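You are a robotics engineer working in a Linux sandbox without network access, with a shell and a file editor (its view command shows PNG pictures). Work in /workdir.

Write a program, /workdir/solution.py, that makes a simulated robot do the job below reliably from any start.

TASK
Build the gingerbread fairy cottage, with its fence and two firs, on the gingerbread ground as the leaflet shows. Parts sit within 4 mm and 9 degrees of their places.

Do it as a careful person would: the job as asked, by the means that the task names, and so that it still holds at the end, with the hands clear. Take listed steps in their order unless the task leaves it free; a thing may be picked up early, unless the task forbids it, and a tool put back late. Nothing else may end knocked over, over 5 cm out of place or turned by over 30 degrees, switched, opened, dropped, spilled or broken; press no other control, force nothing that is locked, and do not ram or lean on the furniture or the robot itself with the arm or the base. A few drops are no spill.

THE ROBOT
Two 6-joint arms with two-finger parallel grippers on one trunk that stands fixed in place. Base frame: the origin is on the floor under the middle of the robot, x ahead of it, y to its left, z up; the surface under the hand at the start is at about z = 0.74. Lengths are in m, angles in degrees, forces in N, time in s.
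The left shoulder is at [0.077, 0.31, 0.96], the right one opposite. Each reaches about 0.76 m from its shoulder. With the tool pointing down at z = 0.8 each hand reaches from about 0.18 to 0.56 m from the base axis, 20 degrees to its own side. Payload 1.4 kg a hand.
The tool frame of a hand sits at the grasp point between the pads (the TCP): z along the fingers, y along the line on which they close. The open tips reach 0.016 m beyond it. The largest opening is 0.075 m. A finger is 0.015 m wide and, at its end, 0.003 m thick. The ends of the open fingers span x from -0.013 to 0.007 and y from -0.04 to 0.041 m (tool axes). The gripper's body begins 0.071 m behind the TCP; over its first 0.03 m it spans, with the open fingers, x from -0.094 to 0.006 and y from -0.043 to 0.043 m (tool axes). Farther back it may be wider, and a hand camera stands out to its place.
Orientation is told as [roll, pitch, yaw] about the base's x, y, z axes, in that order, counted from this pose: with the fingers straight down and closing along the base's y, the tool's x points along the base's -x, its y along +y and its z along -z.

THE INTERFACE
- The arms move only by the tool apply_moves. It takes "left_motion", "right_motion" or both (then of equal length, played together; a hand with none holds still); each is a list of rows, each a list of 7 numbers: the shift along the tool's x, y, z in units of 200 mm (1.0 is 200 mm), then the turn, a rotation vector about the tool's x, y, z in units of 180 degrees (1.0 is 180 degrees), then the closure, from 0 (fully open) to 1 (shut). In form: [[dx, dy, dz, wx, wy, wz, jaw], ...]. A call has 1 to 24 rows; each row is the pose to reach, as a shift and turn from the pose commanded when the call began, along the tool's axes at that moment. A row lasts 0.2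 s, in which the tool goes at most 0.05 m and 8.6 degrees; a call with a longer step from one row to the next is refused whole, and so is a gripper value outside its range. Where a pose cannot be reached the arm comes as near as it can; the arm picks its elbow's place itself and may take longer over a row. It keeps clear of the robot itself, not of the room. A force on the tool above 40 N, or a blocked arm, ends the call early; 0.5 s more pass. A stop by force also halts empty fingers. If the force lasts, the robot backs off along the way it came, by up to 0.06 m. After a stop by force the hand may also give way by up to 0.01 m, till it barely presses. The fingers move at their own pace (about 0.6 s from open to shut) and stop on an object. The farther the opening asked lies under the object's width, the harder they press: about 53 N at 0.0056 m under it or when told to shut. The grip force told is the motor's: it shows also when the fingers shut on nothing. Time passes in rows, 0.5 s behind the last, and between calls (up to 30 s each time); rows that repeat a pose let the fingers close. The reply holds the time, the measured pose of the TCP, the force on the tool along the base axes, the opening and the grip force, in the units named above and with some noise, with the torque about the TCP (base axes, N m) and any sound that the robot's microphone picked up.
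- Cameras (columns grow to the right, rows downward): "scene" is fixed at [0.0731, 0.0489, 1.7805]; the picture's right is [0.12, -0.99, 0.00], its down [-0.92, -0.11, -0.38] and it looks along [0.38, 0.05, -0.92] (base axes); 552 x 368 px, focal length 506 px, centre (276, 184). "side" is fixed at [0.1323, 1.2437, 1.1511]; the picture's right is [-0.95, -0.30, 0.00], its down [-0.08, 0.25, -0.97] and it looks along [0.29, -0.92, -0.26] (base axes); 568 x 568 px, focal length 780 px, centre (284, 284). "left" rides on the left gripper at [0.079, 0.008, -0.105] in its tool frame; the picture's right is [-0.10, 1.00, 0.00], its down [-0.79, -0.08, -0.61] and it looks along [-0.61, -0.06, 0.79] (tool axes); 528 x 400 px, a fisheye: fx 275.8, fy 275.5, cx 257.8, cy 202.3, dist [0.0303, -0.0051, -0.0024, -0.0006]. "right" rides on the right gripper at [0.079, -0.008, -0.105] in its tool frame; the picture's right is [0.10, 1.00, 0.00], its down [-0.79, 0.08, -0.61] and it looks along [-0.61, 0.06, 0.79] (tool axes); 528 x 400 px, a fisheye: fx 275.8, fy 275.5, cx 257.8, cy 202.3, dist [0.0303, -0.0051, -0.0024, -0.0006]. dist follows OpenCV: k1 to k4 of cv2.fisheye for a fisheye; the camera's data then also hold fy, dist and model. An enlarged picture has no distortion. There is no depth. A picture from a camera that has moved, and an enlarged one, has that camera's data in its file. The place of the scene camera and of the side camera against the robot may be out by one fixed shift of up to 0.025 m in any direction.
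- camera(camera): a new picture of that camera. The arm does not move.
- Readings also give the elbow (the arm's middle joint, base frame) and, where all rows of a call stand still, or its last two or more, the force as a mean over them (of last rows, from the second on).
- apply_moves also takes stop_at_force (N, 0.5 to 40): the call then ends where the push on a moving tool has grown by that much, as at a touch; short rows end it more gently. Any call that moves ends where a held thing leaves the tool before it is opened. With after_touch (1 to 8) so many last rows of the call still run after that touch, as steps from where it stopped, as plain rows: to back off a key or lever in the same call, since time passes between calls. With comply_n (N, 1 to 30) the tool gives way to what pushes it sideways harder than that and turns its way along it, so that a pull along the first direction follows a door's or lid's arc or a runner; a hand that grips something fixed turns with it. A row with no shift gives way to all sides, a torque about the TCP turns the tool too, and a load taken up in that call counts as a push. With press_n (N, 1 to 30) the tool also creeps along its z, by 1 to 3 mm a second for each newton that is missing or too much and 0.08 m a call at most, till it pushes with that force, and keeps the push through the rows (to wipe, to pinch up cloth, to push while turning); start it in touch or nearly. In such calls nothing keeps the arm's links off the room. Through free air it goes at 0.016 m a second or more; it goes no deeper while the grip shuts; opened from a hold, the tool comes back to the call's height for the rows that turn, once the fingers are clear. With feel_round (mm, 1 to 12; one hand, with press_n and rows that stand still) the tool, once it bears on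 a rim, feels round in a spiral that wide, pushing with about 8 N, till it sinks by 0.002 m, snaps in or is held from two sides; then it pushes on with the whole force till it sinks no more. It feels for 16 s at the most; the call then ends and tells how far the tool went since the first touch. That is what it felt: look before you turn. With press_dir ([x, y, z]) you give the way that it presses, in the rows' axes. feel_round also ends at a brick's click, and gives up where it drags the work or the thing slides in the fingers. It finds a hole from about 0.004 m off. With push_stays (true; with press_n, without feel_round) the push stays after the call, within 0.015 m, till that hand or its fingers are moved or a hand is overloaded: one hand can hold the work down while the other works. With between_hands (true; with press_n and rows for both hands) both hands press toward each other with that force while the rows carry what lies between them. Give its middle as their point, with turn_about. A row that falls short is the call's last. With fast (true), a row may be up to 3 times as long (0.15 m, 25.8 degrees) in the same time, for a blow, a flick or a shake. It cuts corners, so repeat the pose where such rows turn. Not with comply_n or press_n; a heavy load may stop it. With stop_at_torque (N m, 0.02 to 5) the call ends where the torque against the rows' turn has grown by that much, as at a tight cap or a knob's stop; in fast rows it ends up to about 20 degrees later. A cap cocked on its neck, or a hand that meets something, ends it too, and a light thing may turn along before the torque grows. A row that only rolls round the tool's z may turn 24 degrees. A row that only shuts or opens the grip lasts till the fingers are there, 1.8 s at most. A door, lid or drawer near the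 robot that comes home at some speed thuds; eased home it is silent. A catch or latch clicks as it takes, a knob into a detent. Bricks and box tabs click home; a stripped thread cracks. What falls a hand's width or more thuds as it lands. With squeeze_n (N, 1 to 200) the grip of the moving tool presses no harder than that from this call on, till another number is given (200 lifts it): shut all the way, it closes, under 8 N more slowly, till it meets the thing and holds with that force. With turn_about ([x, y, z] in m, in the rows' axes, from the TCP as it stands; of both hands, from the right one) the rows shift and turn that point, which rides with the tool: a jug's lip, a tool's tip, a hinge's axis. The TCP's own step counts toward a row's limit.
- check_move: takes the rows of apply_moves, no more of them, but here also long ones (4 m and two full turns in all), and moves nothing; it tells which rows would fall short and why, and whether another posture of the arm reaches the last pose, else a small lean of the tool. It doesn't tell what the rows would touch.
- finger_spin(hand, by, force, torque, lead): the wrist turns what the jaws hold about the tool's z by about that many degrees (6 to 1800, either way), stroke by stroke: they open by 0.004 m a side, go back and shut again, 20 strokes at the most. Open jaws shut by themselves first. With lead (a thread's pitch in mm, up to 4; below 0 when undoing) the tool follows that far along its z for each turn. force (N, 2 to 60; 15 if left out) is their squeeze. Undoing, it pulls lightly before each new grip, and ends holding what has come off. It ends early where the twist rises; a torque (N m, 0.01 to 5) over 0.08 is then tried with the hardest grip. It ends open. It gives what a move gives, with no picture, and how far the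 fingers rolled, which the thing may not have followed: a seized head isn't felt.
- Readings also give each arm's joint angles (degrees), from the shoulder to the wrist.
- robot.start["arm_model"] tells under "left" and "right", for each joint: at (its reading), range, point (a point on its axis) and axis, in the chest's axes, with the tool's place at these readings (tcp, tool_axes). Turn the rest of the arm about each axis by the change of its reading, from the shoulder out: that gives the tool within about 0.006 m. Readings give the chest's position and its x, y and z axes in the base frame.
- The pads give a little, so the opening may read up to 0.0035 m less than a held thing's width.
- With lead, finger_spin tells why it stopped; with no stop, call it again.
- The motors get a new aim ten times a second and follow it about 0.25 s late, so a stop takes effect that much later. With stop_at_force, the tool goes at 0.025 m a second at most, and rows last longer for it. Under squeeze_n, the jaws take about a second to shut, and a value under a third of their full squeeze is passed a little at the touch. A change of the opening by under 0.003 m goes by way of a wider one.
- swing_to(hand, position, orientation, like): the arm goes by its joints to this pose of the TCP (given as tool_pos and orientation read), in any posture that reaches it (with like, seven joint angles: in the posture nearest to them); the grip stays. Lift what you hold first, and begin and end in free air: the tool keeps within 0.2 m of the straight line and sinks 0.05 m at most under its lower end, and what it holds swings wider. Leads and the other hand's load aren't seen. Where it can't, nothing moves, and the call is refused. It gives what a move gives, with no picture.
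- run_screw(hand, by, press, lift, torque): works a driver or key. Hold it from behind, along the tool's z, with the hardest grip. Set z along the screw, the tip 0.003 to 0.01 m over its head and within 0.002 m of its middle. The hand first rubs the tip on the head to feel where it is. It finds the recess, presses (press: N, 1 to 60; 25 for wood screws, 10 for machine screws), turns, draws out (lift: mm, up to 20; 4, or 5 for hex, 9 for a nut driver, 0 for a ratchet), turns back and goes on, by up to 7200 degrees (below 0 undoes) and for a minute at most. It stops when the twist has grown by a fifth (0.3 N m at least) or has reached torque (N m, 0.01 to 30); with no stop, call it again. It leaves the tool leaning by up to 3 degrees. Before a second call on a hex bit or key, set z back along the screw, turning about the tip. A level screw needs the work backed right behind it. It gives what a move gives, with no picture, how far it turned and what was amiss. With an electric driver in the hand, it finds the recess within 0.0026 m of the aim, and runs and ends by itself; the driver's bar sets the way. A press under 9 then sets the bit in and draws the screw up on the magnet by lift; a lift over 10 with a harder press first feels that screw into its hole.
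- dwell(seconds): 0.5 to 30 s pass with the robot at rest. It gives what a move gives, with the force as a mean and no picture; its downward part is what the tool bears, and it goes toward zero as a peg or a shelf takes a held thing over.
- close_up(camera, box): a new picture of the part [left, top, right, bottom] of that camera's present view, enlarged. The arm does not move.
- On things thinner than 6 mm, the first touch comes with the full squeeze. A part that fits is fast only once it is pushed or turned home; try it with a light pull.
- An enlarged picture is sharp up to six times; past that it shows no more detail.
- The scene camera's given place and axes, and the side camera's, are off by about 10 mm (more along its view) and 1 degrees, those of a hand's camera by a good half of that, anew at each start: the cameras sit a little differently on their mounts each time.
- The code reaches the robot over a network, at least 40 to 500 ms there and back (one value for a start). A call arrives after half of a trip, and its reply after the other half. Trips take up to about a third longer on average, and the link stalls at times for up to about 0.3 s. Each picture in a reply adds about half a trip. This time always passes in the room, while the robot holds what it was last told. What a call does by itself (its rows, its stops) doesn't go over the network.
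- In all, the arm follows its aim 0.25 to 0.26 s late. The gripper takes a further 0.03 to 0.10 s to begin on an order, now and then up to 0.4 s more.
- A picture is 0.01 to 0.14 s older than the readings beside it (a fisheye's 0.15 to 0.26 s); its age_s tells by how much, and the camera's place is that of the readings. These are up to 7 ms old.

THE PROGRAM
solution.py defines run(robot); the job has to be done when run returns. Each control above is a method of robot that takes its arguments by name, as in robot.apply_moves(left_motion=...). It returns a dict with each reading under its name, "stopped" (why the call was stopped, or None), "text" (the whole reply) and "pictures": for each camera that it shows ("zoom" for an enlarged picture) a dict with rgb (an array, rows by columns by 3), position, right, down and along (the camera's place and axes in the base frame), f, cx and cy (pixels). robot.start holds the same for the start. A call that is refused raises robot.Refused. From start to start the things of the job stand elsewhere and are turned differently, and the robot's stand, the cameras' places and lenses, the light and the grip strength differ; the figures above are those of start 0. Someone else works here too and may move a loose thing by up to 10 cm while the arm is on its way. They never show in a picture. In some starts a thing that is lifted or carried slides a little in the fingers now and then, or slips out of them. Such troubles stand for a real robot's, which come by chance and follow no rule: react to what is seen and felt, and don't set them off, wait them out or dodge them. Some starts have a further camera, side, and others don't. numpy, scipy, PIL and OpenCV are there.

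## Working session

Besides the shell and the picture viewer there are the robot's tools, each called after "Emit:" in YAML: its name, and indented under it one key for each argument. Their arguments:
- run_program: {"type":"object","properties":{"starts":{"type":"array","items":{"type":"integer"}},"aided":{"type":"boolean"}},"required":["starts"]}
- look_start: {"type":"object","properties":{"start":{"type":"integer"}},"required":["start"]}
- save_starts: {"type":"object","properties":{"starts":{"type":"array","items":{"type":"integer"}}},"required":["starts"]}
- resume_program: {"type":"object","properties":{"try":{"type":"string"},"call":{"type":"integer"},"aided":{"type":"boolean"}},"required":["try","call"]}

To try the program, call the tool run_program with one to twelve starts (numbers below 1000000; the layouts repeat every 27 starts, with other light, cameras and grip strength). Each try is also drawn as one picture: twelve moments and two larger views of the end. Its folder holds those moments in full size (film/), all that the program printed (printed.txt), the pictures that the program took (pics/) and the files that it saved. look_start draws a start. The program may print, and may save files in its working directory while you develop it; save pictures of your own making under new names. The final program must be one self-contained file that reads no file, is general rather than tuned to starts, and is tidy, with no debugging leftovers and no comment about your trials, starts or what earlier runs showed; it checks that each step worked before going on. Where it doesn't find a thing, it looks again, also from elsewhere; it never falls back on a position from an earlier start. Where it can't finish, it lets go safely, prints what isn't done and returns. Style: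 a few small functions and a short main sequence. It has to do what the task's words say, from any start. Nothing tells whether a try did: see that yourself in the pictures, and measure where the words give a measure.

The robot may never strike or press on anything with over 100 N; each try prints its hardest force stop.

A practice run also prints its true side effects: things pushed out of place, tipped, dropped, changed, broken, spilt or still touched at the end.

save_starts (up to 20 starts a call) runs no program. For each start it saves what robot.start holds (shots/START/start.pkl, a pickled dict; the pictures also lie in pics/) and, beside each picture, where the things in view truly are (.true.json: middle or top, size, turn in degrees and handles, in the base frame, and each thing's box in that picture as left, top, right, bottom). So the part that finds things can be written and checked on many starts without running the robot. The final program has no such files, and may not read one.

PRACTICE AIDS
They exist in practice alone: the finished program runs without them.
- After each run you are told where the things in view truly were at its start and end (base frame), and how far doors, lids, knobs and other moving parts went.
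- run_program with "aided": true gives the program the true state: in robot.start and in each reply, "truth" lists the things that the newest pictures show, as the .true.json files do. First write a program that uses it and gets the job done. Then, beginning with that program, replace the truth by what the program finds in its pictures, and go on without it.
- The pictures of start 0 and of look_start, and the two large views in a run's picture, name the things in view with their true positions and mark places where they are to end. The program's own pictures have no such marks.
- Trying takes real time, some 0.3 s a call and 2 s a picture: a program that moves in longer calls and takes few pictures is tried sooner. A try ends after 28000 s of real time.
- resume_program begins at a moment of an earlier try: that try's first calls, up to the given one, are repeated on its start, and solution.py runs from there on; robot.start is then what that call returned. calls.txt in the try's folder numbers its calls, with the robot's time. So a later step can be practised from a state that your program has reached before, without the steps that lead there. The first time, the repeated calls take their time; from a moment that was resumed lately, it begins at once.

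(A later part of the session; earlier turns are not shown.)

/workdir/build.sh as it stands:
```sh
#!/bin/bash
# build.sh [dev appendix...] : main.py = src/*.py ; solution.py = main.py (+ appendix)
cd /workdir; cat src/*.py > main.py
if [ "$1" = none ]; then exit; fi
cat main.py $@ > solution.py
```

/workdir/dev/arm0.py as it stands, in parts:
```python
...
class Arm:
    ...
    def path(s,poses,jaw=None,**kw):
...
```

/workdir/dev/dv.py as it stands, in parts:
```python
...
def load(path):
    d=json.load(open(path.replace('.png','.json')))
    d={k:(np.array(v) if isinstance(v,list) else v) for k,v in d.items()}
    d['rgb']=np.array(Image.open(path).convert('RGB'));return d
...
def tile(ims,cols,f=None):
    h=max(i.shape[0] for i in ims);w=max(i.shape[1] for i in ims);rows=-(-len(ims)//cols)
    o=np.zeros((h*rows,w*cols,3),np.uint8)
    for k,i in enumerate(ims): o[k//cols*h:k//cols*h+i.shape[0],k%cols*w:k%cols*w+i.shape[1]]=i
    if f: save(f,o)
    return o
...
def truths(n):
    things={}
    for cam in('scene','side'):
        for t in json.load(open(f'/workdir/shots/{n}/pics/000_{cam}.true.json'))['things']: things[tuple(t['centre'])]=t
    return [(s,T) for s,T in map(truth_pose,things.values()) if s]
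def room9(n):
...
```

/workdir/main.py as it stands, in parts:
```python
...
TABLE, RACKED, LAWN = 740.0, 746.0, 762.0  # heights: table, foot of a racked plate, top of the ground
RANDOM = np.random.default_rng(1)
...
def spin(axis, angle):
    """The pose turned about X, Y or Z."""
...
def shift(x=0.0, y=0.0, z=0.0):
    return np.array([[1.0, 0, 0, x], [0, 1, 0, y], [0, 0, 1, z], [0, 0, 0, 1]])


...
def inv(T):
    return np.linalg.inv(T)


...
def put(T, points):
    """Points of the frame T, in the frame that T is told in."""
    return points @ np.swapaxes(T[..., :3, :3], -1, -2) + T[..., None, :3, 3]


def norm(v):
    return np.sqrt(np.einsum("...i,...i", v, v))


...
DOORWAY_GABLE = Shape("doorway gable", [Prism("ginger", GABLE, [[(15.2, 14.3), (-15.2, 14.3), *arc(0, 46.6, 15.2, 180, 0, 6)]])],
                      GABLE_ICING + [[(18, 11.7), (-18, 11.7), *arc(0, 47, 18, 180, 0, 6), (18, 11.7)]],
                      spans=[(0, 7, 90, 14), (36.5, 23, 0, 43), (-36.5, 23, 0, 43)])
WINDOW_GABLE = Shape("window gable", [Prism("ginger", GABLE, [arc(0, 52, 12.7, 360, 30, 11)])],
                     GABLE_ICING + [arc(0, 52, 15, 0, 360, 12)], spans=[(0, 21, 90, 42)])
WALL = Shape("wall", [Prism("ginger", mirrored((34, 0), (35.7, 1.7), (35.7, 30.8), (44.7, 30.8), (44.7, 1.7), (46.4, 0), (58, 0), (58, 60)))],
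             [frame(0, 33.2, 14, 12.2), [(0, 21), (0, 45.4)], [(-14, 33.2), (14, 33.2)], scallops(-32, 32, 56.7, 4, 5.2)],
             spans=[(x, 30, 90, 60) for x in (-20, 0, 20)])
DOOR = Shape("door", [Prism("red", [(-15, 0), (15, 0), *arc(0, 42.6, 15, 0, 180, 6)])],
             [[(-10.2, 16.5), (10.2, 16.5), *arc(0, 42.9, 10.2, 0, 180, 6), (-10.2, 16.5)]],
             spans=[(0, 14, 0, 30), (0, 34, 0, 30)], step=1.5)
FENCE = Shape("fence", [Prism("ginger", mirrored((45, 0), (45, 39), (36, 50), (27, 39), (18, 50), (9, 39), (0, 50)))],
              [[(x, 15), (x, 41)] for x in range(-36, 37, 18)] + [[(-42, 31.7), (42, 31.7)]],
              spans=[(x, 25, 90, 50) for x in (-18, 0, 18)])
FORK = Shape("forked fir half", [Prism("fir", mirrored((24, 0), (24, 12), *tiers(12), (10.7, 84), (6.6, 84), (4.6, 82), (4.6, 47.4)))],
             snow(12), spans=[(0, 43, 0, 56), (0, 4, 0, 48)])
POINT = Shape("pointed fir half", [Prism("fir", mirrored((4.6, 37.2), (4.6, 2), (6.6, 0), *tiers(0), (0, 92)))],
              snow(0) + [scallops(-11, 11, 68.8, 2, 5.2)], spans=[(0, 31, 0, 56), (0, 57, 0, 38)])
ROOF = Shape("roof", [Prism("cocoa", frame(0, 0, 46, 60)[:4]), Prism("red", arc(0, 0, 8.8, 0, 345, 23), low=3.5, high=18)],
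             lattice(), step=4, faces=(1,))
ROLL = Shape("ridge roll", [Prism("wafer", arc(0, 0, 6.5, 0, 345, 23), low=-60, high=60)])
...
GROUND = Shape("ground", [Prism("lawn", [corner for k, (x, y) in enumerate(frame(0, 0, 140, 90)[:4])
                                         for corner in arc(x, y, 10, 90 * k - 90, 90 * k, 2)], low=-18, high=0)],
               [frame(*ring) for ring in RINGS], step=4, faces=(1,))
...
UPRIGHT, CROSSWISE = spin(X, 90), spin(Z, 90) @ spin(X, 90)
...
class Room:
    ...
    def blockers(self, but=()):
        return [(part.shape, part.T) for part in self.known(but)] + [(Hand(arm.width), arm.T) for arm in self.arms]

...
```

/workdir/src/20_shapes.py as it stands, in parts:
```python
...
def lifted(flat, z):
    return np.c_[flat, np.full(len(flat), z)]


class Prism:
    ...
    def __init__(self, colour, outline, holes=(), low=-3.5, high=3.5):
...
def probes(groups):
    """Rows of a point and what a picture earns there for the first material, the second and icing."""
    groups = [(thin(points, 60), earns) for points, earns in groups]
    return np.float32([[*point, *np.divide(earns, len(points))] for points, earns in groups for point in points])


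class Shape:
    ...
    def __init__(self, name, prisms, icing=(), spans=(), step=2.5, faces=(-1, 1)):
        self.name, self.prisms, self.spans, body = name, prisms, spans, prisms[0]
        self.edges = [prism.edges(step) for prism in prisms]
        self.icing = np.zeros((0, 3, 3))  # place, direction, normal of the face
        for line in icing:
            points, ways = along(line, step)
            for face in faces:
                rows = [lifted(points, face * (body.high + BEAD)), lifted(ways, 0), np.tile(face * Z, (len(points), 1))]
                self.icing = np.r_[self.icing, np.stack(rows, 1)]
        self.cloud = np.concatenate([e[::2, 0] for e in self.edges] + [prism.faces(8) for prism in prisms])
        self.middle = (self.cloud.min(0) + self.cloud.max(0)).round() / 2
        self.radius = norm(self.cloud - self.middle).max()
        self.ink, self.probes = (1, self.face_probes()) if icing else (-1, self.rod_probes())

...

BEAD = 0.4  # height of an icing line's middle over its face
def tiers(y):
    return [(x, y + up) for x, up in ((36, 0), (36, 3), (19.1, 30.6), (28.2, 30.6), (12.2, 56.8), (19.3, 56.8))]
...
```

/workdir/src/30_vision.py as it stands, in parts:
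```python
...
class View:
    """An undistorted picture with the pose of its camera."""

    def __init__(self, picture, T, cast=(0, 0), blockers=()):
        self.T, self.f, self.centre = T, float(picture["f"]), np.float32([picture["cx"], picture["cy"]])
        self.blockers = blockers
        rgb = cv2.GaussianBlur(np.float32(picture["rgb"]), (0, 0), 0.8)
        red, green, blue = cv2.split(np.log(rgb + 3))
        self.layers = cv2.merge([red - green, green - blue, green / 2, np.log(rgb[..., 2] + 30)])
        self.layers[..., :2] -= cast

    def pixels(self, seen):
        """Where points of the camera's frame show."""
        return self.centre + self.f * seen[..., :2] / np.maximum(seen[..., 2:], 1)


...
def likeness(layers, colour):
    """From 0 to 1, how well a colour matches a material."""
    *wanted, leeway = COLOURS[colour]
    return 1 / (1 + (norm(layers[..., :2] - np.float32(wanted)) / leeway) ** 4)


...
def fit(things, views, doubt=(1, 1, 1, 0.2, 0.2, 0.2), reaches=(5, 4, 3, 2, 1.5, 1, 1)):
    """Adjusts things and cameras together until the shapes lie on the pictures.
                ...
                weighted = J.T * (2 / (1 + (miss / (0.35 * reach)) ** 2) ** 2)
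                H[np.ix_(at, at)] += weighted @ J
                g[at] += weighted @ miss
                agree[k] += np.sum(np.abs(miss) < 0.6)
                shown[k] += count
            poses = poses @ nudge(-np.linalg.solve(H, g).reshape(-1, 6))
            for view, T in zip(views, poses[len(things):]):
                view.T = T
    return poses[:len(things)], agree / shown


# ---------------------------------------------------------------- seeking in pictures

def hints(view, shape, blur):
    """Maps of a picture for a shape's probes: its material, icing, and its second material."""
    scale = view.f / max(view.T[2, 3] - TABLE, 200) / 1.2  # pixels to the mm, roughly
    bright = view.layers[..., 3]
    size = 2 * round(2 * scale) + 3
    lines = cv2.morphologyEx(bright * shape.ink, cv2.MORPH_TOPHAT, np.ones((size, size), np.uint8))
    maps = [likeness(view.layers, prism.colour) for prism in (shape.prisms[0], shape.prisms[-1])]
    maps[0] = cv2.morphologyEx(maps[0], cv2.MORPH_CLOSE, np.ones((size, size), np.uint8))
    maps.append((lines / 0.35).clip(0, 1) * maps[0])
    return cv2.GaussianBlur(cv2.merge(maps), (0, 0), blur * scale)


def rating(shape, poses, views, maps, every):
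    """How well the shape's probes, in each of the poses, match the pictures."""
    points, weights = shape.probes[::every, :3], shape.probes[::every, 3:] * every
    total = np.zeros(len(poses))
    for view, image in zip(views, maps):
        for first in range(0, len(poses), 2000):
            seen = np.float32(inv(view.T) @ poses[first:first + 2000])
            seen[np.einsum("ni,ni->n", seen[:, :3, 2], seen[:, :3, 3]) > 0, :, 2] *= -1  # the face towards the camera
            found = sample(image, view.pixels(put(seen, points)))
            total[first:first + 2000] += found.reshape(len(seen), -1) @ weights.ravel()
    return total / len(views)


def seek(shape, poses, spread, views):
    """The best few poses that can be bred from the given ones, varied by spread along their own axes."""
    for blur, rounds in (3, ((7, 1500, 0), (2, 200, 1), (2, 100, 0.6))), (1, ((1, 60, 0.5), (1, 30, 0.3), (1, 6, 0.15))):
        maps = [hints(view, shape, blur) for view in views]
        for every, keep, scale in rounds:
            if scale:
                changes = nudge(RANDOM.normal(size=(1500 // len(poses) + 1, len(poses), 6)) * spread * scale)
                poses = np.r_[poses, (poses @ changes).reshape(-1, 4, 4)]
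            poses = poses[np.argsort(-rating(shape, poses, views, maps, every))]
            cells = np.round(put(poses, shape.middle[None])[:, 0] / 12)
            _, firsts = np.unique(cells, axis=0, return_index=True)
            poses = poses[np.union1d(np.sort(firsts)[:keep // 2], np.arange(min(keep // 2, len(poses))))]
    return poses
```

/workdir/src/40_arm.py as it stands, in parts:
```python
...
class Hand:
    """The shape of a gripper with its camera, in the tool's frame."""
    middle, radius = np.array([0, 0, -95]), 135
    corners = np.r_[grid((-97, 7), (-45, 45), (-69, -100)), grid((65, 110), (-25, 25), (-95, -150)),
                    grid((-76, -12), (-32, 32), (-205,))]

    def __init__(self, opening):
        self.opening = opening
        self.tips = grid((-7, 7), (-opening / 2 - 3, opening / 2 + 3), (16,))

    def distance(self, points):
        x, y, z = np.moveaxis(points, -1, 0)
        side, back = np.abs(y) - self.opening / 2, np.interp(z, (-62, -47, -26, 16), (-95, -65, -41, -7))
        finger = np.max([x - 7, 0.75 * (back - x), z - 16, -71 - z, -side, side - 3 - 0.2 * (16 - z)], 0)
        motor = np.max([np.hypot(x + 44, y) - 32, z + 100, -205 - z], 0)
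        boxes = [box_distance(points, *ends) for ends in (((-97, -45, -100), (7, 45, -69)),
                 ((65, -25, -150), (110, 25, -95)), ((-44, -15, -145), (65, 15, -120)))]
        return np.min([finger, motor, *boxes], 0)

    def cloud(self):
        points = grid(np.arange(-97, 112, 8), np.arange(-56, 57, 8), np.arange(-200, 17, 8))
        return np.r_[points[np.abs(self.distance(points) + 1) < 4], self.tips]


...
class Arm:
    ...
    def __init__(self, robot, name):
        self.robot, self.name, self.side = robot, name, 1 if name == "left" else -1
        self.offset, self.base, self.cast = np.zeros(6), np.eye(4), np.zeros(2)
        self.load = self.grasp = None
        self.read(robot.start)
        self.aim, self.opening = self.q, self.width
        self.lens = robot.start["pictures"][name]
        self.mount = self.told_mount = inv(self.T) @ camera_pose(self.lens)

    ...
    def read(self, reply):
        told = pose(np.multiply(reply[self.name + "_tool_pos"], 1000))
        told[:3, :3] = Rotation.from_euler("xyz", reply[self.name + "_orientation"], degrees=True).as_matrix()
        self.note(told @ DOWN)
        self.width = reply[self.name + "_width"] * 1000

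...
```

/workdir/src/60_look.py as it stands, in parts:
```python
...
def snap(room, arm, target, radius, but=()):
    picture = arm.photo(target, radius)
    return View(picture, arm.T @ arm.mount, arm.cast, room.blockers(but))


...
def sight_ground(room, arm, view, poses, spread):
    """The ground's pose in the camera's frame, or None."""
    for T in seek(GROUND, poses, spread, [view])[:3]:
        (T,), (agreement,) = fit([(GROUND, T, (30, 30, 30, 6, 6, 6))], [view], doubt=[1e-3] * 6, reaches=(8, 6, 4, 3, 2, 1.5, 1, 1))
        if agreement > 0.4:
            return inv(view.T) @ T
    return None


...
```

```bash
cd /workdir && cat dev/rec.py dev/exp2.py dev/dv.py dev/fake.py dev/t2.py; cat dev/t15.py; ls dev runs
```

```text
# ======== development only
import pickle, time, os, traceback
LOG = []
class Spy:
    def __init__(s, robot):
        s.robot = robot; s.start = robot.start; s.Refused = robot.Refused; s.truth = {}; s.n = 0; s.t = 0; s.wait = 0; s.last = robot.start
        s.f = open('calls.pkl', 'wb'); s.note(robot.start, 'start', {})
    def note(s, r, name, kw):
        d = {k: v for k, v in r.items() if k != 'pictures'}
        d['pictures'] = {k: {**p, 'rgb': cv2.imencode('.png', np.uint8(p['rgb']))[1]} for k, p in r.get('pictures', {}).items()}
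        pickle.dump((name, kw, d), s.f); s.f.flush(); s.t = r.get('t', s.t)
        if 'truth' in r: s.truth = r['truth']
        if 'left_width' in r: s.last = r
    def __getattr__(s, name):
        def call(**kw):
            r = getattr(s.robot, name)(**kw); s.n += 1; s.note(r, name, kw); return r
        return call
def truth_pose(t):
    n = t['name']; c = np.array(t['centre']) * 1e3; yaw = t.get('yaw', 0)
    if 'ground' in n: return GROUND, pose((c[0], c[1], LAWN)) @ spin(Z, yaw)
    if 'roof' in n and 'board' not in n: return ROOF, pose(c - (0, 0, 9)) @ spin(Z, yaw)
    if 'roll' in n: return ROLL, pose(c) @ spin(Z, yaw) @ spin(X, 90)
    for key, shape in (('doorway', DOORWAY_GABLE), ('window', WINDOW_GABLE), ('wall', WALL), ('cottage door', DOOR), ('fence', FENCE), ('forked', FORK), ('pointed', POINT)):
        if key in n: return shape, pose(c) @ spin(Z, yaw) @ spin(X, 90 - t['tilt']) @ pose(-shape.middle)
    return None, None
def run(robot):
    robot = Spy(robot); room = Room(robot); ST = []
    try:
        for arm in room.arms:
            arm.anchor(); arm.jaws(75); room.park(arm)
        for arm, spot, yaw, tilt in ((room.arms[0], (450, 130), 20, 0), (room.arms[1], (430, -20), -70, 25), (room.arms[0], (330, 100), -90, 0)):
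            T0 = pose((*spot, 860)) @ spin(Z, yaw) @ spin(Y, -tilt) @ DOWN
            room.floor = 815
            assert ease(arm.solve(T0)) > 3, arm.solve(T0)
            room.travel(arm, arm.solve(T0))
            for kind in 'ABCDEFG':
                for k in range(8):
                    T = pose(np.r_[RANDOM.normal(size=2) * .7, 0]) @ T0
                    at = lambda h: arm.solve(shift(z=h) @ T)
                    s = np.where(at(0) - at(10) > -0.02, 1, -1); band = np.array([.6, 1., 1.2, 1., .9, .9])
                    kick = -s * np.maximum(0, band - np.abs(at(0) - at(6))); e = np.array([.35, .6, .8, .6, .6, .6])
                    if kind == 'A': rows = [at(10) + kick] * 2 + [at(7.5) + kick * .6, at(5) + kick * .25, at(2.5), at(0)]
                    if kind == 'B': rows = [at(10) + kick] * 2 + [at(5), at(0)]
                    if kind == 'C': rows = [at(h) + e * (-1) ** j for j, h in enumerate((8, 8, 6, 4, 2, 0))] + [at(0)]
                    if kind == 'D': rows = [at(10) + kick] + [at(h) + kick * h / 10 for h in np.linspace(10, 0, 9)]
                    if kind == 'E': rows = [at(h) + 1.6 * e * (-1) ** j * (1 - j / 8) for j, h in enumerate((6, 6, 5, 4, 3, 2, 1, 0))] + [at(0)]
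                    if kind == 'F': rows = [at(10) + 1.5 * kick] * 2 + [at(h) + 1.5 * kick * max(0, h - 3) / 7 for h in np.linspace(9, 0, 10)]
                    if kind == 'G': rows = [at(10) + kick] * 3 + [at(0)]
                    arm.play(rows); a = arm.q
                    arm.play([at(-1.5), at(-3)]); c = arm.q
                    ST.append((arm.side, spot, kind, at(0), a, at(-3), c))
            room.park(arm)
    except Exception:
        traceback.print_exc(file=__import__('sys').stdout)
    pickle.dump(ST, open('strokes.pkl', 'wb')); print('end', robot.t)
import sys,json,pickle,time
sys.path.insert(0,'/workdir')
import main as M
from main import *
from PIL import Image
np.set_printoptions(precision=2,suppress=True,linewidth=170)
def load(path):
    d=json.load(open(path.replace('.png','.json')))
    d={k:(np.array(v) if isinstance(v,list) else v) for k,v in d.items()}
    d['rgb']=np.array(Image.open(path).convert('RGB'));return d
def camT(p):
    R=np.c_[p['right'],p['down'],p['along']];u,_,v=np.linalg.svd(R)
    T=np.eye(4);T[:3,:3]=u@v;T[:3,3]=np.array(p['position'])*1e3;return T
def save(f,im): Image.fromarray(np.uint8(im)).save(f)
def tile(ims,cols,f=None):
    h=max(i.shape[0] for i in ims);w=max(i.shape[1] for i in ims);rows=-(-len(ims)//cols)
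    o=np.zeros((h*rows,w*cols,3),np.uint8)
    for k,i in enumerate(ims): o[k//cols*h:k//cols*h+i.shape[0],k%cols*w:k%cols*w+i.shape[1]]=i
    if f: save(f,o)
    return o
def rectify(rgb,view,T,xr,yr,z,s=6,lines=(),gridstep=10,gain=1.4):
    xs=np.arange(xr[0],xr[1],1/s)+.5/s;ys=np.arange(yr[1],yr[0],-1/s)-.5/s
    A,B=np.meshgrid(xs,ys)
    uv=view.pixels(put(inv(view.T)@T,np.stack([A,B,0*A+z],-1))).astype(np.float32)
    im=np.uint8(np.clip(cv2.remap(rgb,uv[...,0],uv[...,1],cv2.INTER_CUBIC)*gain,0,255))
    o=im.copy()
    if gridstep:
      for x in range(int(np.ceil(xr[0]/gridstep))*gridstep,int(xr[1]),gridstep):
        u=int((x-xr[0])*s);cv2.line(o,(u,0),(u,im.shape[0]),(0,255,255),1)
      for y in range(int(np.ceil(yr[0]/gridstep))*gridstep,int(yr[1]),gridstep):
        v=int((yr[1]-y)*s);cv2.line(o,(0,v),(im.shape[1],v),(0,255,255),1)
      im=cv2.addWeighted(im,.7,o,.3,0)
      for x in range(int(np.ceil(xr[0]/10))*10,int(xr[1]),10): cv2.putText(im,str(x),(int((x-xr[0])*s)+1,10),0,.4,(0,0,255))
      for y in range(int(np.ceil(yr[0]/10))*10,int(yr[1]),10): cv2.putText(im,str(y),(0,int((yr[1]-y)*s)-2),0,.4,(0,0,255))
    for p in lines:
        cv2.circle(im,(int(((p[0]-xr[0])*s-.5)*8),int(((yr[1]-p[1])*s-.5)*8)),10,(0,80,255),-1,cv2.LINE_AA,3)
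    return im
def overlay(rgb,view,items,scale=1):
    im=cv2.resize(np.uint8(rgb),None,fx=scale,fy=scale,interpolation=cv2.INTER_CUBIC)
    for shape,T in items:
        for icing,colour,rows in features(shape,T,view.T[:3,3],list(items)+list(view.blockers)):
            for u,v in (view.pixels(put(inv(view.T)@T,rows[:,0]))+.5)*scale-.5:
                if abs(u)<5e3 and abs(v)<5e3: cv2.circle(im,(int(u*8),int(v*8)),8,(255,0,255) if icing else (0,255,255),-1,cv2.LINE_AA,3)
    return im
def calls(run):
    out=[]
    with open(f'/workdir/runs/{run}/calls.pkl','rb') as f:
        while True:
            try: out.append(pickle.load(f))
            except Exception: return out
def pic(c):
    p=dict(list(c[2]['pictures'].values())[0]);p['rgb']=cv2.imdecode(p['rgb'],1);return p
exec(open('/workdir/dev/rec.py').read().split('def truth_pose')[1].join(['def truth_pose','']))
def truths(n):
    things={}
    for cam in('scene','side'):
        for t in json.load(open(f'/workdir/shots/{n}/pics/000_{cam}.true.json'))['things']: things[tuple(t['centre'])]=t
    return [(s,T) for s,T in map(truth_pose,things.values()) if s]
def room9(n):
    "calibrated room and views of run 009"
    C=calls(f'009_start{n}');LOG,parts=pickle.load(open(f'/workdir/runs/009_start{n}/log.pkl','rb'));cal,G=pickle.load(open(f'/workdir/runs/009_start{n}/cal.pkl','rb'))
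    class R: start=pickle.load(open(f'/workdir/shots/{n}/start.pkl','rb'))
    room=Room(R);room.ground.T=G
    calibrate(room,{a:cal[a.name][3] for a in room.arms})
    out=[]
    for e in LOG:
        a=room.arms[e['arm']=='right'];p=pic(C[e['call']]);T=a.tool(e['reading'])
        out.append((e['tag'],p,T@a.mount,[(Hand(e['width']),T)],a))
    return room,out,parts
def toldT(d,h):
    T=pose(np.array(d[h+'_tool_pos'])*1e3);T[:3,:3]=Rotation.from_euler('xyz',d[h+'_orientation'],degrees=True).as_matrix();return T@DOWN
def moves(run):
    "(call no, side, aims incl. the one before, reading, reply)"
    aim={};out=[]
    for i,(name,kw,d) in enumerate(calls(run)):
        if name=='swing_to': aim[kw['hand']]=pose(np.array(kw['position'])*1e3)@np.block([[Rotation.from_euler('xyz',kw['orientation'],degrees=True).as_matrix(),np.zeros((3,1))],[np.zeros((1,3)),np.ones((1,1))]])@DOWN
        if name=='apply_moves':
            for h,side in(('left',1),('right',-1)):
                if h+'_motion' in kw and h in aim:
                    rows=np.array(kw[h+'_motion'])[:,:6];T=aim[h]@nudge(np.r_[np.zeros((1,6)),rows]*(200,200,200,180,180,180));aim[h]=T[-1]
                    out.append((i,side,joints(side,T),joints(side,toldT(d,h)),d))
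    return out
"kinematic stand-in for the robot: checks rows, gives blank pictures"
from dv import *
class Refused(Exception): pass
class Fake:
    Refused=Refused
    def __init__(s,n):
        s.start=pickle.load(open(f'/workdir/shots/{n}/start.pkl','rb'));s.t=0;s.T={};s.w={'left':.075,'right':.075};s.mount={};s.calls=0
        for h in s.w:
            T=pose(np.array(s.start[h+'_tool_pos'])*1e3);T[:3,:3]=Rotation.from_euler('xyz',s.start[h+'_orientation'],degrees=True).as_matrix();s.T[h]=T@DOWN
            s.mount[h]=inv(s.T[h])@camera_pose(s.start['pictures'][h])
    def reply(s):
        r={'t':s.t,'stopped':None};s.calls+=1
        for h in s.w:
            r[h+'_tool_pos']=s.T[h][:3,3]/1e3;r[h+'_orientation']=Rotation.from_matrix((s.T[h]@inv(DOWN))[:3,:3]).as_euler('xyz',degrees=True);r[h+'_width']=s.w[h];r[h+'_contact_force']=[0,0,0]
        return r
    def swing_to(s,hand,position,orientation): return s.reply()
    def apply_moves(s,**kw):
        for h in s.w:
            if h+'_motion' in kw:
                rows=np.array(kw[h+'_motion']);assert 1<=len(rows)<=24
                T=s.T[h]@nudge(np.r_[np.zeros((1,6)),rows[:,:6]]*(200,200,200,180,180,180));g=gap(T[:-1],T[1:])
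                assert norm(g[:,:3]).max()<50 and norm(g[:,3:]).max()<8.6,g
                s.T[h]=T[-1];s.w[h]=.075*(1-rows[-1,6]);s.t+=.2*len(rows)+.8
        return s.reply()
    def close_up(s,camera,box):
        C=s.T[camera]@s.mount[camera];s.t+=2.5
        return {'pictures':{'zoom':dict(rgb=np.zeros((528,528,3),np.uint8),f=600,cx=264,cy=264,position=C[:3,3]/1e3,right=C[:3,0],down=C[:3,1],along=C[:3,2])}}
from fake import *
import os,importlib.util
os.makedirs('/tmp/f_start1',exist_ok=True);os.chdir('/tmp/f_start1')
g={};exec(open('/workdir/solution.py').read(),g);g['run'](Fake(1))
from dv import *
def arms(n):
    class R: start=pickle.load(open(f'/workdir/shots/{n}/start.pkl','rb'))
    return Room(R)
def twins(shape,T):
    return [T,T@spin(Z if shape is ROOF else Y,180)]
def feasible(arm,shape,T,rise,m=2):
    gs=grips(shape);G=np.array([g.T for g in gs]);P=T@G
    poses=np.stack([P,shift(z=rise)@P,P@shift(z=-35)],1)
    ok=ease(arm.solve(poses)).min(1)>m
    low=put(P,Hand.corners)[...,2].min(1)>775
    tips=put(P,grid((-7,7),(0,),(16,)))[...,2].min(1)>(763 if shape not in(ROOF,ROLL) else 740)
    face=np.array([g.width==7 or shape in(ROOF,ROLL) for g in gs])
    return ok&low&tips&face,np.array([g.cost for g in gs])
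if __name__=='__main__':
  t=time.time();print({s.name:len(grips(s)) for step in LEAFLET for s,_,_ in step},time.time()-t)
  for n in range(14):
    room=arms(n);tr=truths(n);G=[T for s,T in tr if s is GROUND][0]
    out=f'{n:2d} ({G[0,3]:.0f},{G[1,3]:.0f},{np.degrees(np.arctan2(G[1,0],G[0,0])):.0f}) '
    used=[]
    for shape,place,entry in sum(LEAFLET,[]):
        c=[T for s,T in tr if s is shape and not any(T is u for u in used)]
        if not c: out+=' ?';continue
        used.append(c[0]);best=99;pk='';pl=''
        for arm in room.arms:
            a,cost=feasible(arm,shape,c[0],30)
            b=np.any([feasible(arm,shape,T,entry+20)[0] for T in twins(shape,G@place)],0)
            if a.any(): pk+=arm.name[0]
            if b.any(): pl+=arm.name[0]
            if (a&b).any(): best=min(best,cost[a&b].min())
        out+=f' {shape.name[:3]}:'+(f'{best:.1f}' if best<99 else f'[{pk}>{pl}]')
    print(out)
dev:
__pycache__
arm0.py
cal.pkl
cal1.py
cal2.pkl
cal2.py
cal3.py
dv.py
exp1.py
exp2.py
faces.py
fake.py
gfit.py
kin.py
reach.py
rec.py
shp.pkl
shp.py
t1.pkl
t1.py
t10.py
t11.py
t12.py
t13.py
t14.py
t15.py
t16.py
t17.py
t18.py
t19.py
t2.py
t3.py
t4.py
t5.py
t6.py
t7.py
t8.py
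t9.py
util.py

runs:
002_start0
003_start10
004_start0
005_start10
005_start11
005_start8
006_start11
006_start6
006_start8
006_start9
007_start3
007_start9
008_start0
008_start1
008_start10
008_start11
008_start2
008_start3
008_start4
008_start5
008_start6
008_start7
008_start8
008_start9
009_start1
009_start10
009_start6
009_start7
010_start7
010_start8
```

View /workdir/start0/pics/000_scene.png

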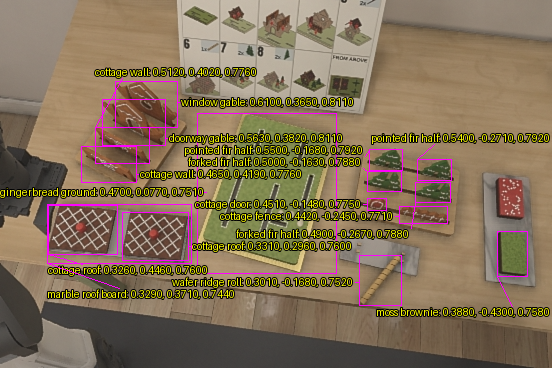

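```bash
cd /workdir && python3 - <<'E'
import sys; sys.path.insert(0,'dev')
import json
for n in (0,1,2):
    things={}
    for cam in('scene','side'):
        try:
            for t in json.load(open(f'shots/{n}/pics/000_{cam}.true.json'))['things']: things[tuple(t['centre'])]=t
        except Exception as e: print(e)
    print(n)
    for t in things.values(): print('  ',t['name'][:28],[round(x*1e3) for x in t['centre']],[round(x*1e3) for x in t['size']],t.get('yaw'),t.get('tilt'))
E
ls runs/009_start1; cat dev/t19.py
```

```text
0
   gingerbread ground [470, 77, 751] [320, 220, 22] -9.0 0
   doorway gable [563, 382, 811] [156, 7, 130] -111.0 4
   window gable [610, 365, 811] [156, 7, 130] -111.0 4
   cottage door [451, -148, 775] [30, 7, 58] -95.0 0
   cottage fence [442, -245, 771] [90, 7, 50] -95.0 0
   cottage wall [465, 419, 776] [116, 7, 60] -111.0 0
   forked fir half [500, -163, 788] [72, 7, 84] -95.0 0
   pointed fir half [550, -168, 792] [72, 7, 92] -95.0 0
   cottage wall [512, 402, 776] [116, 7, 60] -111.0 0
   forked fir half [490, -267, 788] [72, 7, 84] -95.0 0
   pointed fir half [540, -271, 792] [72, 7, 92] -95.0 0
   cottage roof [326, 446, 760] [92, 120, 25] 2.0 0
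   cottage roof [331, 296, 760] [92, 120, 25] 2.0 0
   wafer ridge roll [301, -168, 752] [13, 120, 13] 88.0 98
   marble roof board [329, 371, 744] [280, 100, 8] -88.0 0
   moss brownie [388, -430, 758] [50, 85, 20] -90.0 0
1
   gingerbread ground [528, 126, 751] [320, 220, 22] -88.0 0
   doorway gable [576, 446, 811] [156, 7, 130] -83.0 4
   window gable [625, 452, 811] [156, 7, 130] -83.0 4
   cottage door [454, -169, 775] [30, 7, 58] -69.0 0
   cottage fence [488, -260, 771] [90, 7, 50] -69.0 0
   cottage wall [472, 433, 776] [116, 7, 60] -83.0 0
   forked fir half [504, -161, 788] [72, 7, 84] -69.0 0
   pointed fir half [551, -143, 792] [72, 7, 92] -69.0 0
   cottage wall [521, 439, 776] [116, 7, 60] -83.0 0
   forked fir half [540, -258, 788] [72, 7, 84] -69.0 0
   pointed fir half [587, -241, 792] [72, 7, 92] -69.0 0
   cottage roof [322, 551, 760] [92, 120, 25] 102.0 0
   cottage roof [331, 152, 752] [92, 120, 25] -6.0 0
   wafer ridge roll [366, -278, 754] [13, 120, 13] -25.0 11
   marble roof board [348, 456, 744] [280, 100, 8] -86.0 0
   moss brownie [388, -430, 758] [50, 85, 20] -90.0 0
2
   gingerbread ground [537, 172, 751] [320, 220, 22] -176.0 0
   doorway gable [605, 404, 811] [156, 7, 130] -95.0 4
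   window gable [655, 400, 811] [156, 7, 130] -95.0 4
   cottage door [486, -133, 775] [30, 7, 58] -82.0 0
   cottage fence [500, -229, 771] [90, 7, 50] -82.0 0
   cottage wall [501, 412, 776] [116, 7, 60] -95.0 0
   forked fir half [537, -135, 788] [72, 7, 84] -82.0 0
   pointed fir half [586, -128, 792] [72, 7, 92] -82.0 0
   cottage wall [551, 408, 776] [116, 7, 60] -95.0 0
   forked fir half [552, -238, 788] [72, 7, 84] -82.0 0
   pointed fir half [602, -231, 792] [72, 7, 92] -82.0 0
   cottage roof [437, 607, 760] [92, 120, 25] -98.0 0
   cottage roof [376, 447, 760] [92, 120, 25] -15.0 0
   wafer ridge roll [604, -14, 746] [13, 120, 13] -81.0 0
   moss brownie [438, -380, 758] [50, 85, 20] -90.0 0
cal.pkl
calls.pkl
calls.txt
film
film.png
log.pkl
pics
printed.txt
solution.py
strokes.pkl
from dv import *
ims=[]
for n in (1,7):
    room,V,parts=room9(n)
    for tag,p,T,b,a in V:
        if tag=='tile': ims.append(cv2.resize(p['rgb'],(300,300),interpolation=cv2.INTER_AREA))
tile(ims,6,'../v/a.png')Traceback (most recent call last):
  File "<stdin>", line 10, in <module>
KeyError: 'size'
```

```bash
cd /workdir && python3 - <<'E'
import re
s=open('src/20_shapes.py').read()
s=s.replace('BEAD = 0.4  # height of an icing line\'s middle over its face\n','')
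open('src/20_shapes.py','w').write(s)
s=open('src/30_vision.py').read()
old=s[s.index('def hints(view'):s.index('def rating(')]
new='''def unexplained(view):
    """A mask of the pixels that no blocker covers."""
    mask = np.ones(view.layers.shape[:2], np.uint8)
    for shape, T in view.blockers:
        for outline in shape.outlines:
            seen = put(inv(view.T) @ T, outline)
            if seen[:, 2].min() > 20:
                cv2.fillPoly(mask, [np.int32(view.pixels(seen))], 0)
    return cv2.erode(mask, np.ones((3, 3), np.uint8))


def hints(view, shape):
    """Maps of a picture for a shape's probes (its material, its second material, icing), and its pixels to the mm."""
    scale = view.f / view.range
    kernel = np.ones((2 * round(2 * scale) + 3,) * 2, np.uint8)
    lines = cv2.morphologyEx(view.layers[..., 3] * shape.ink, cv2.MORPH_TOPHAT, kernel)
    maps = [likeness(view.layers, prism.colour) for prism in (shape.prisms[0], shape.prisms[-1])]
    maps[0] = cv2.morphologyEx(maps[0], cv2.MORPH_CLOSE, kernel)
    maps.append((lines / 0.35).clip(0, 1) * maps[0])
    return cv2.merge(maps) * unexplained(view)[..., None], scale


def guesses(view, shape, rests, count=30000):
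    """Poses that put a point of the shape on a pixel of its colour; rests are its poses but for place and heading."""
    rows, columns = np.nonzero(hints(view, shape)[0][..., 0] > 0.6)
    if len(rows) < 30:
        return np.zeros((0, 4, 4))
    rays = lifted((np.c_[columns, rows] - view.centre)[RANDOM.integers(len(rows), size=count)] / view.f, 1) @ view.T[:3, :3].T
    poses = spin(Z, RANDOM.uniform(0, 360, count)) @ RANDOM.choice(rests, count)
    points = put(poses, RANDOM.choice(shape.probes[shape.probes[:, 3] > 0, :3], (count, 1)))[:, 0]
    poses[:, :3, 3] += view.T[:3, 3] + rays * (points[:, 2:] - view.T[2, 3]) / np.minimum(rays[:, 2:], -0.1) - points
    return poses


'''
s=s.replace(old,new)
s=s.replace('''    for blur, rounds in (3, ((7, 1500, 0), (2, 200, 1), (2, 100, 0.6))), (1, ((1, 60, 0.5), (1, 30, 0.3), (1, 6, 0.15))):
        maps = [hints(view, shape, blur) for view in views]
''','''    sharp = [hints(view, shape) for view in views]
    for blur, rounds in (3, ((7, 1500, 0), (2, 200, 1), (2, 100, 0.6))), (1, ((1, 60, 0.5), (1, 30, 0.3), (1, 6, 0.15))):
        maps = [cv2.GaussianBlur(image, (0, 0), blur * scale) for image, scale in sharp]
''')
s=s.replace('''    return poses

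''','''    return poses

''')
s=s.rstrip('\n')
assert s.endswith('    return poses')
s=s[:-len('    return poses')]+'    return poses, rating(shape, poses, views, maps, 1)\n\n\n'
s=s.replace('''    def __init__(self, picture, T, cast=(0, 0), blockers=()):
        self.T, self.f, self.centre = T, float(picture["f"]), np.float32([picture["cx"], picture["cy"]])
        self.blockers = blockers
''','''    def __init__(self, picture, T, target, blockers):
        self.T, self.f, self.centre = T, float(picture["f"]), np.float32([picture["cx"], picture["cy"]])
        self.range, self.blockers = norm(target - T[:3, 3]), blockers
''').replace('        self.layers[..., :2] -= cast\n','')
open('src/30_vision.py','w').write(s)
s=open('src/20_shapes.py').read()
s=s.replace('''        self.middle = (self.cloud''','''        self.outlines = [lifted(body.loops[0], z) for z in (body.low, body.high) if body.high - body.low < 10]
        self.middle = (self.cloud''')
open('src/20_shapes.py','w').write(s)
s=open('src/40_arm.py').read()
s=s.replace('middle, radius = np.array([0, 0, -95]), 135','middle, radius, outlines = np.array([0, 0, -95]), 135, ()')
s=s.replace('self.offset, self.base, self.cast = np.zeros(6), np.eye(4), np.zeros(2)','self.offset, self.base = np.zeros(6), np.eye(4)')
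open('src/40_arm.py','w').write(s)
s=open('src/60_look.py').read()
s=s.replace('arm.cast, room.blockers(but))','target, room.blockers(but))').replace('for T in seek(GROUND, poses, spread, [view])[:3]:','for T in seek(GROUND, poses, spread, [view])[0][:3]:')
open('src/60_look.py','w').write(s)
E
./build.sh none; cat > dev/t20.py <<'E'
from dv import *
def err(shape,T,tr):
    c=put(T,shape.middle[None])[0];best=(999,0)
    for s,U in tr:
        if s is shape:
            d=put(U,s.middle[None])[0]-c;k=0 if shape is ROOF else 2
            best=min(best,(norm(d[:2]),np.degrees(np.arccos(min(1,abs(T[:3,k]@U[:3,k]))))))
    return best
if __name__=='__main__':
  for n in map(int,sys.argv[1:]):
    room,V,parts=room9(n);tr=truths(n);known=[]
    for tag,p,T,b,a in V:
        if tag!='tile': continue
        tgt=T[:3,3]+T[:3,2]*(T[2,3]-760)/-T[2,2];line=f'{n} tile {tgt[:2].round()}:';t=time.time()
        for shape in (ROOF,DOORWAY_GABLE,WINDOW_GABLE,WALL,FENCE,POINT,FORK,DOOR,ROLL):
            view=View(p,T,tgt,b)
            rests=np.array([shift(z=z) for z in(743.5,751.5)] if shape is ROOF else [shift(z=z)@UPRIGHT for z in((746.5,754.5) if shape is ROLL else (RACKED,))])
            g=guesses(view,shape,rests)
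            if not len(g): continue
            P,r=seek(shape,g,np.array([3,3,3,3,3,3.]),[view])
            (U,),(ag,)=fit([(shape,P[0],(8,8,8,5,5,5))],[view],doubt=[1e-3]*6,reaches=(4,3,2,1.5,1.5))
            e=err(shape,U,tr)
            if r[0]>.3: line+=f' {shape.name[:5]} {r[0]:.2f}/{ag:.2f}'+('OK' if e[0]<15 and e[1]<10 else 'x')
        print(line,f'{time.time()-t:.1f}s')
E
cd dev && python3 t20.py 1 7
```

```text
1 tile [630. 205.]: roof 0.48/0.04x doorw 1.78/0.34OK windo 1.65/0.34x wall 1.59/0.62OK fence 1.49/0.19x ridge 1.52/0.41x 4.0s
1 tile [365. 324.]: roof 2.50/0.70OK doorw 0.84/0.08x windo 0.74/0.22x wall 0.84/0.24x fence 0.93/0.24x door 0.86/0.13x 3.7s
1 tile [438.  91.]: roof 1.64/0.64OK doorw 0.40/0.48x windo 0.47/0.27x wall 0.52/0.33x fence 0.72/0.19x point 0.40/0.26x forke 0.47/0.31x door 0.86/0.17x ridge 1.08/0.40x 4.7s
1 tile [691.  60.]: roof 0.58/0.03x doorw 0.47/0.08x windo 0.49/0.10x wall 0.84/0.14x fence 1.23/0.68OK point 1.45/0.53OK forke 1.52/0.59OK door 1.13/0.41x ridge 2.21/0.41x 4.8s
1 tile [469. 247.]: roof 1.51/0.54OK doorw 0.56/0.07x windo 0.62/0.07x wall 0.97/0.08x fence 1.16/0.65OK point 1.43/0.50x forke 1.51/0.54OK door 1.32/0.49x ridge 2.36/0.38x 5.7s
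1 tile [382.  13.]: roof 0.47/0.02x doorw 0.66/0.11x windo 0.65/0.15x wall 0.92/0.14x fence 1.11/0.67OK point 1.69/0.48x forke 1.77/0.55OK door 0.82/0.38x ridge 0.99/0.37x 5.2s
7 tile [973. 545.]: roof 0.49/0.03x doorw 1.75/0.62OK windo 1.60/0.56OK wall 1.48/0.64OK fence 1.47/0.21x door 0.34/0.13x ridge 2.04/0.71x 4.2s
7 tile [618. 781.]: roof 2.33/0.80OK doorw 0.94/0.13x windo 1.03/0.17x wall 1.52/0.50OK fence 1.05/0.17x door 0.89/0.02x 3.9s
7 tile [426. 420.]: roof 2.59/0.77OK doorw 1.31/0.40OK windo 1.28/0.09x wall 1.69/0.39OK fence 1.27/0.14x door 0.92/0.10x ridge 2.73/0.74x 4.2s
7 tile [ 993. -127.]: roof 0.67/0.01x doorw 0.72/0.11x windo 0.72/0.12x wall 0.91/0.17x fence 1.29/0.72OK point 1.04/0.44OK forke 0.93/0.12x door 1.22/0.20x ridge 2.78/0.73x 5.0s
7 tile [483. 115.]: roof 0.62/0.04x doorw 0.60/0.08x windo 0.66/0.13x wall 0.91/0.20x fence 1.62/0.71OK point 0.95/0.52x forke 0.93/0.56OK door 1.41/0.43x ridge 2.50/0.74x 4.9s
7 tile [718. 304.]: roof 0.60/0.02x doorw 0.53/0.06x windo 0.54/0.10x wall 0.82/0.13x fence 0.86/0.28x point 0.85/0.09OK forke 0.81/0.47x door 0.92/0.50OK ridge 2.60/0.63x 4.4s
```

```bash
cd /workdir/dev && cat > t21.py <<'E'
from dv import *
ims=[]
for n in (1,6,7,10):
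    room,V,parts=room9(n);tr=truths(n);U=[T for s,T in tr if s is ROLL][0]
    print(n,U[:3,3],[v[0] for v in V if v[0]!='tile' and 'oll' in str(v[0])])
    best=[]
    for tag,p,T,b,a in V:
        if tag!='tile' and 'oll' not in str(tag): continue
        v=View(p,T,U[:3,3],b);c=v.pixels(put(inv(T),U[None,:3,3]))[0]
        if (c>60).all() and (c<460).all() and tag=='tile': best.append((v,p))
    v,p=best[0]
    m=hints(v,ROLL)[0]
    ims+=[cv2.resize(p['rgb'],(380,380),interpolation=cv2.INTER_AREA),cv2.resize(np.uint8(m*255),(380,380),interpolation=cv2.INTER_AREA)]
tile(ims,4,'../v/a.png')
E
python3 t21.py
```

```text
1 [ 366. -278.  754.] []
6 [ 364. -176.  747.] []
7 [ 648. -346.  746.] []
10 [ 627. -235.  746.] []
```

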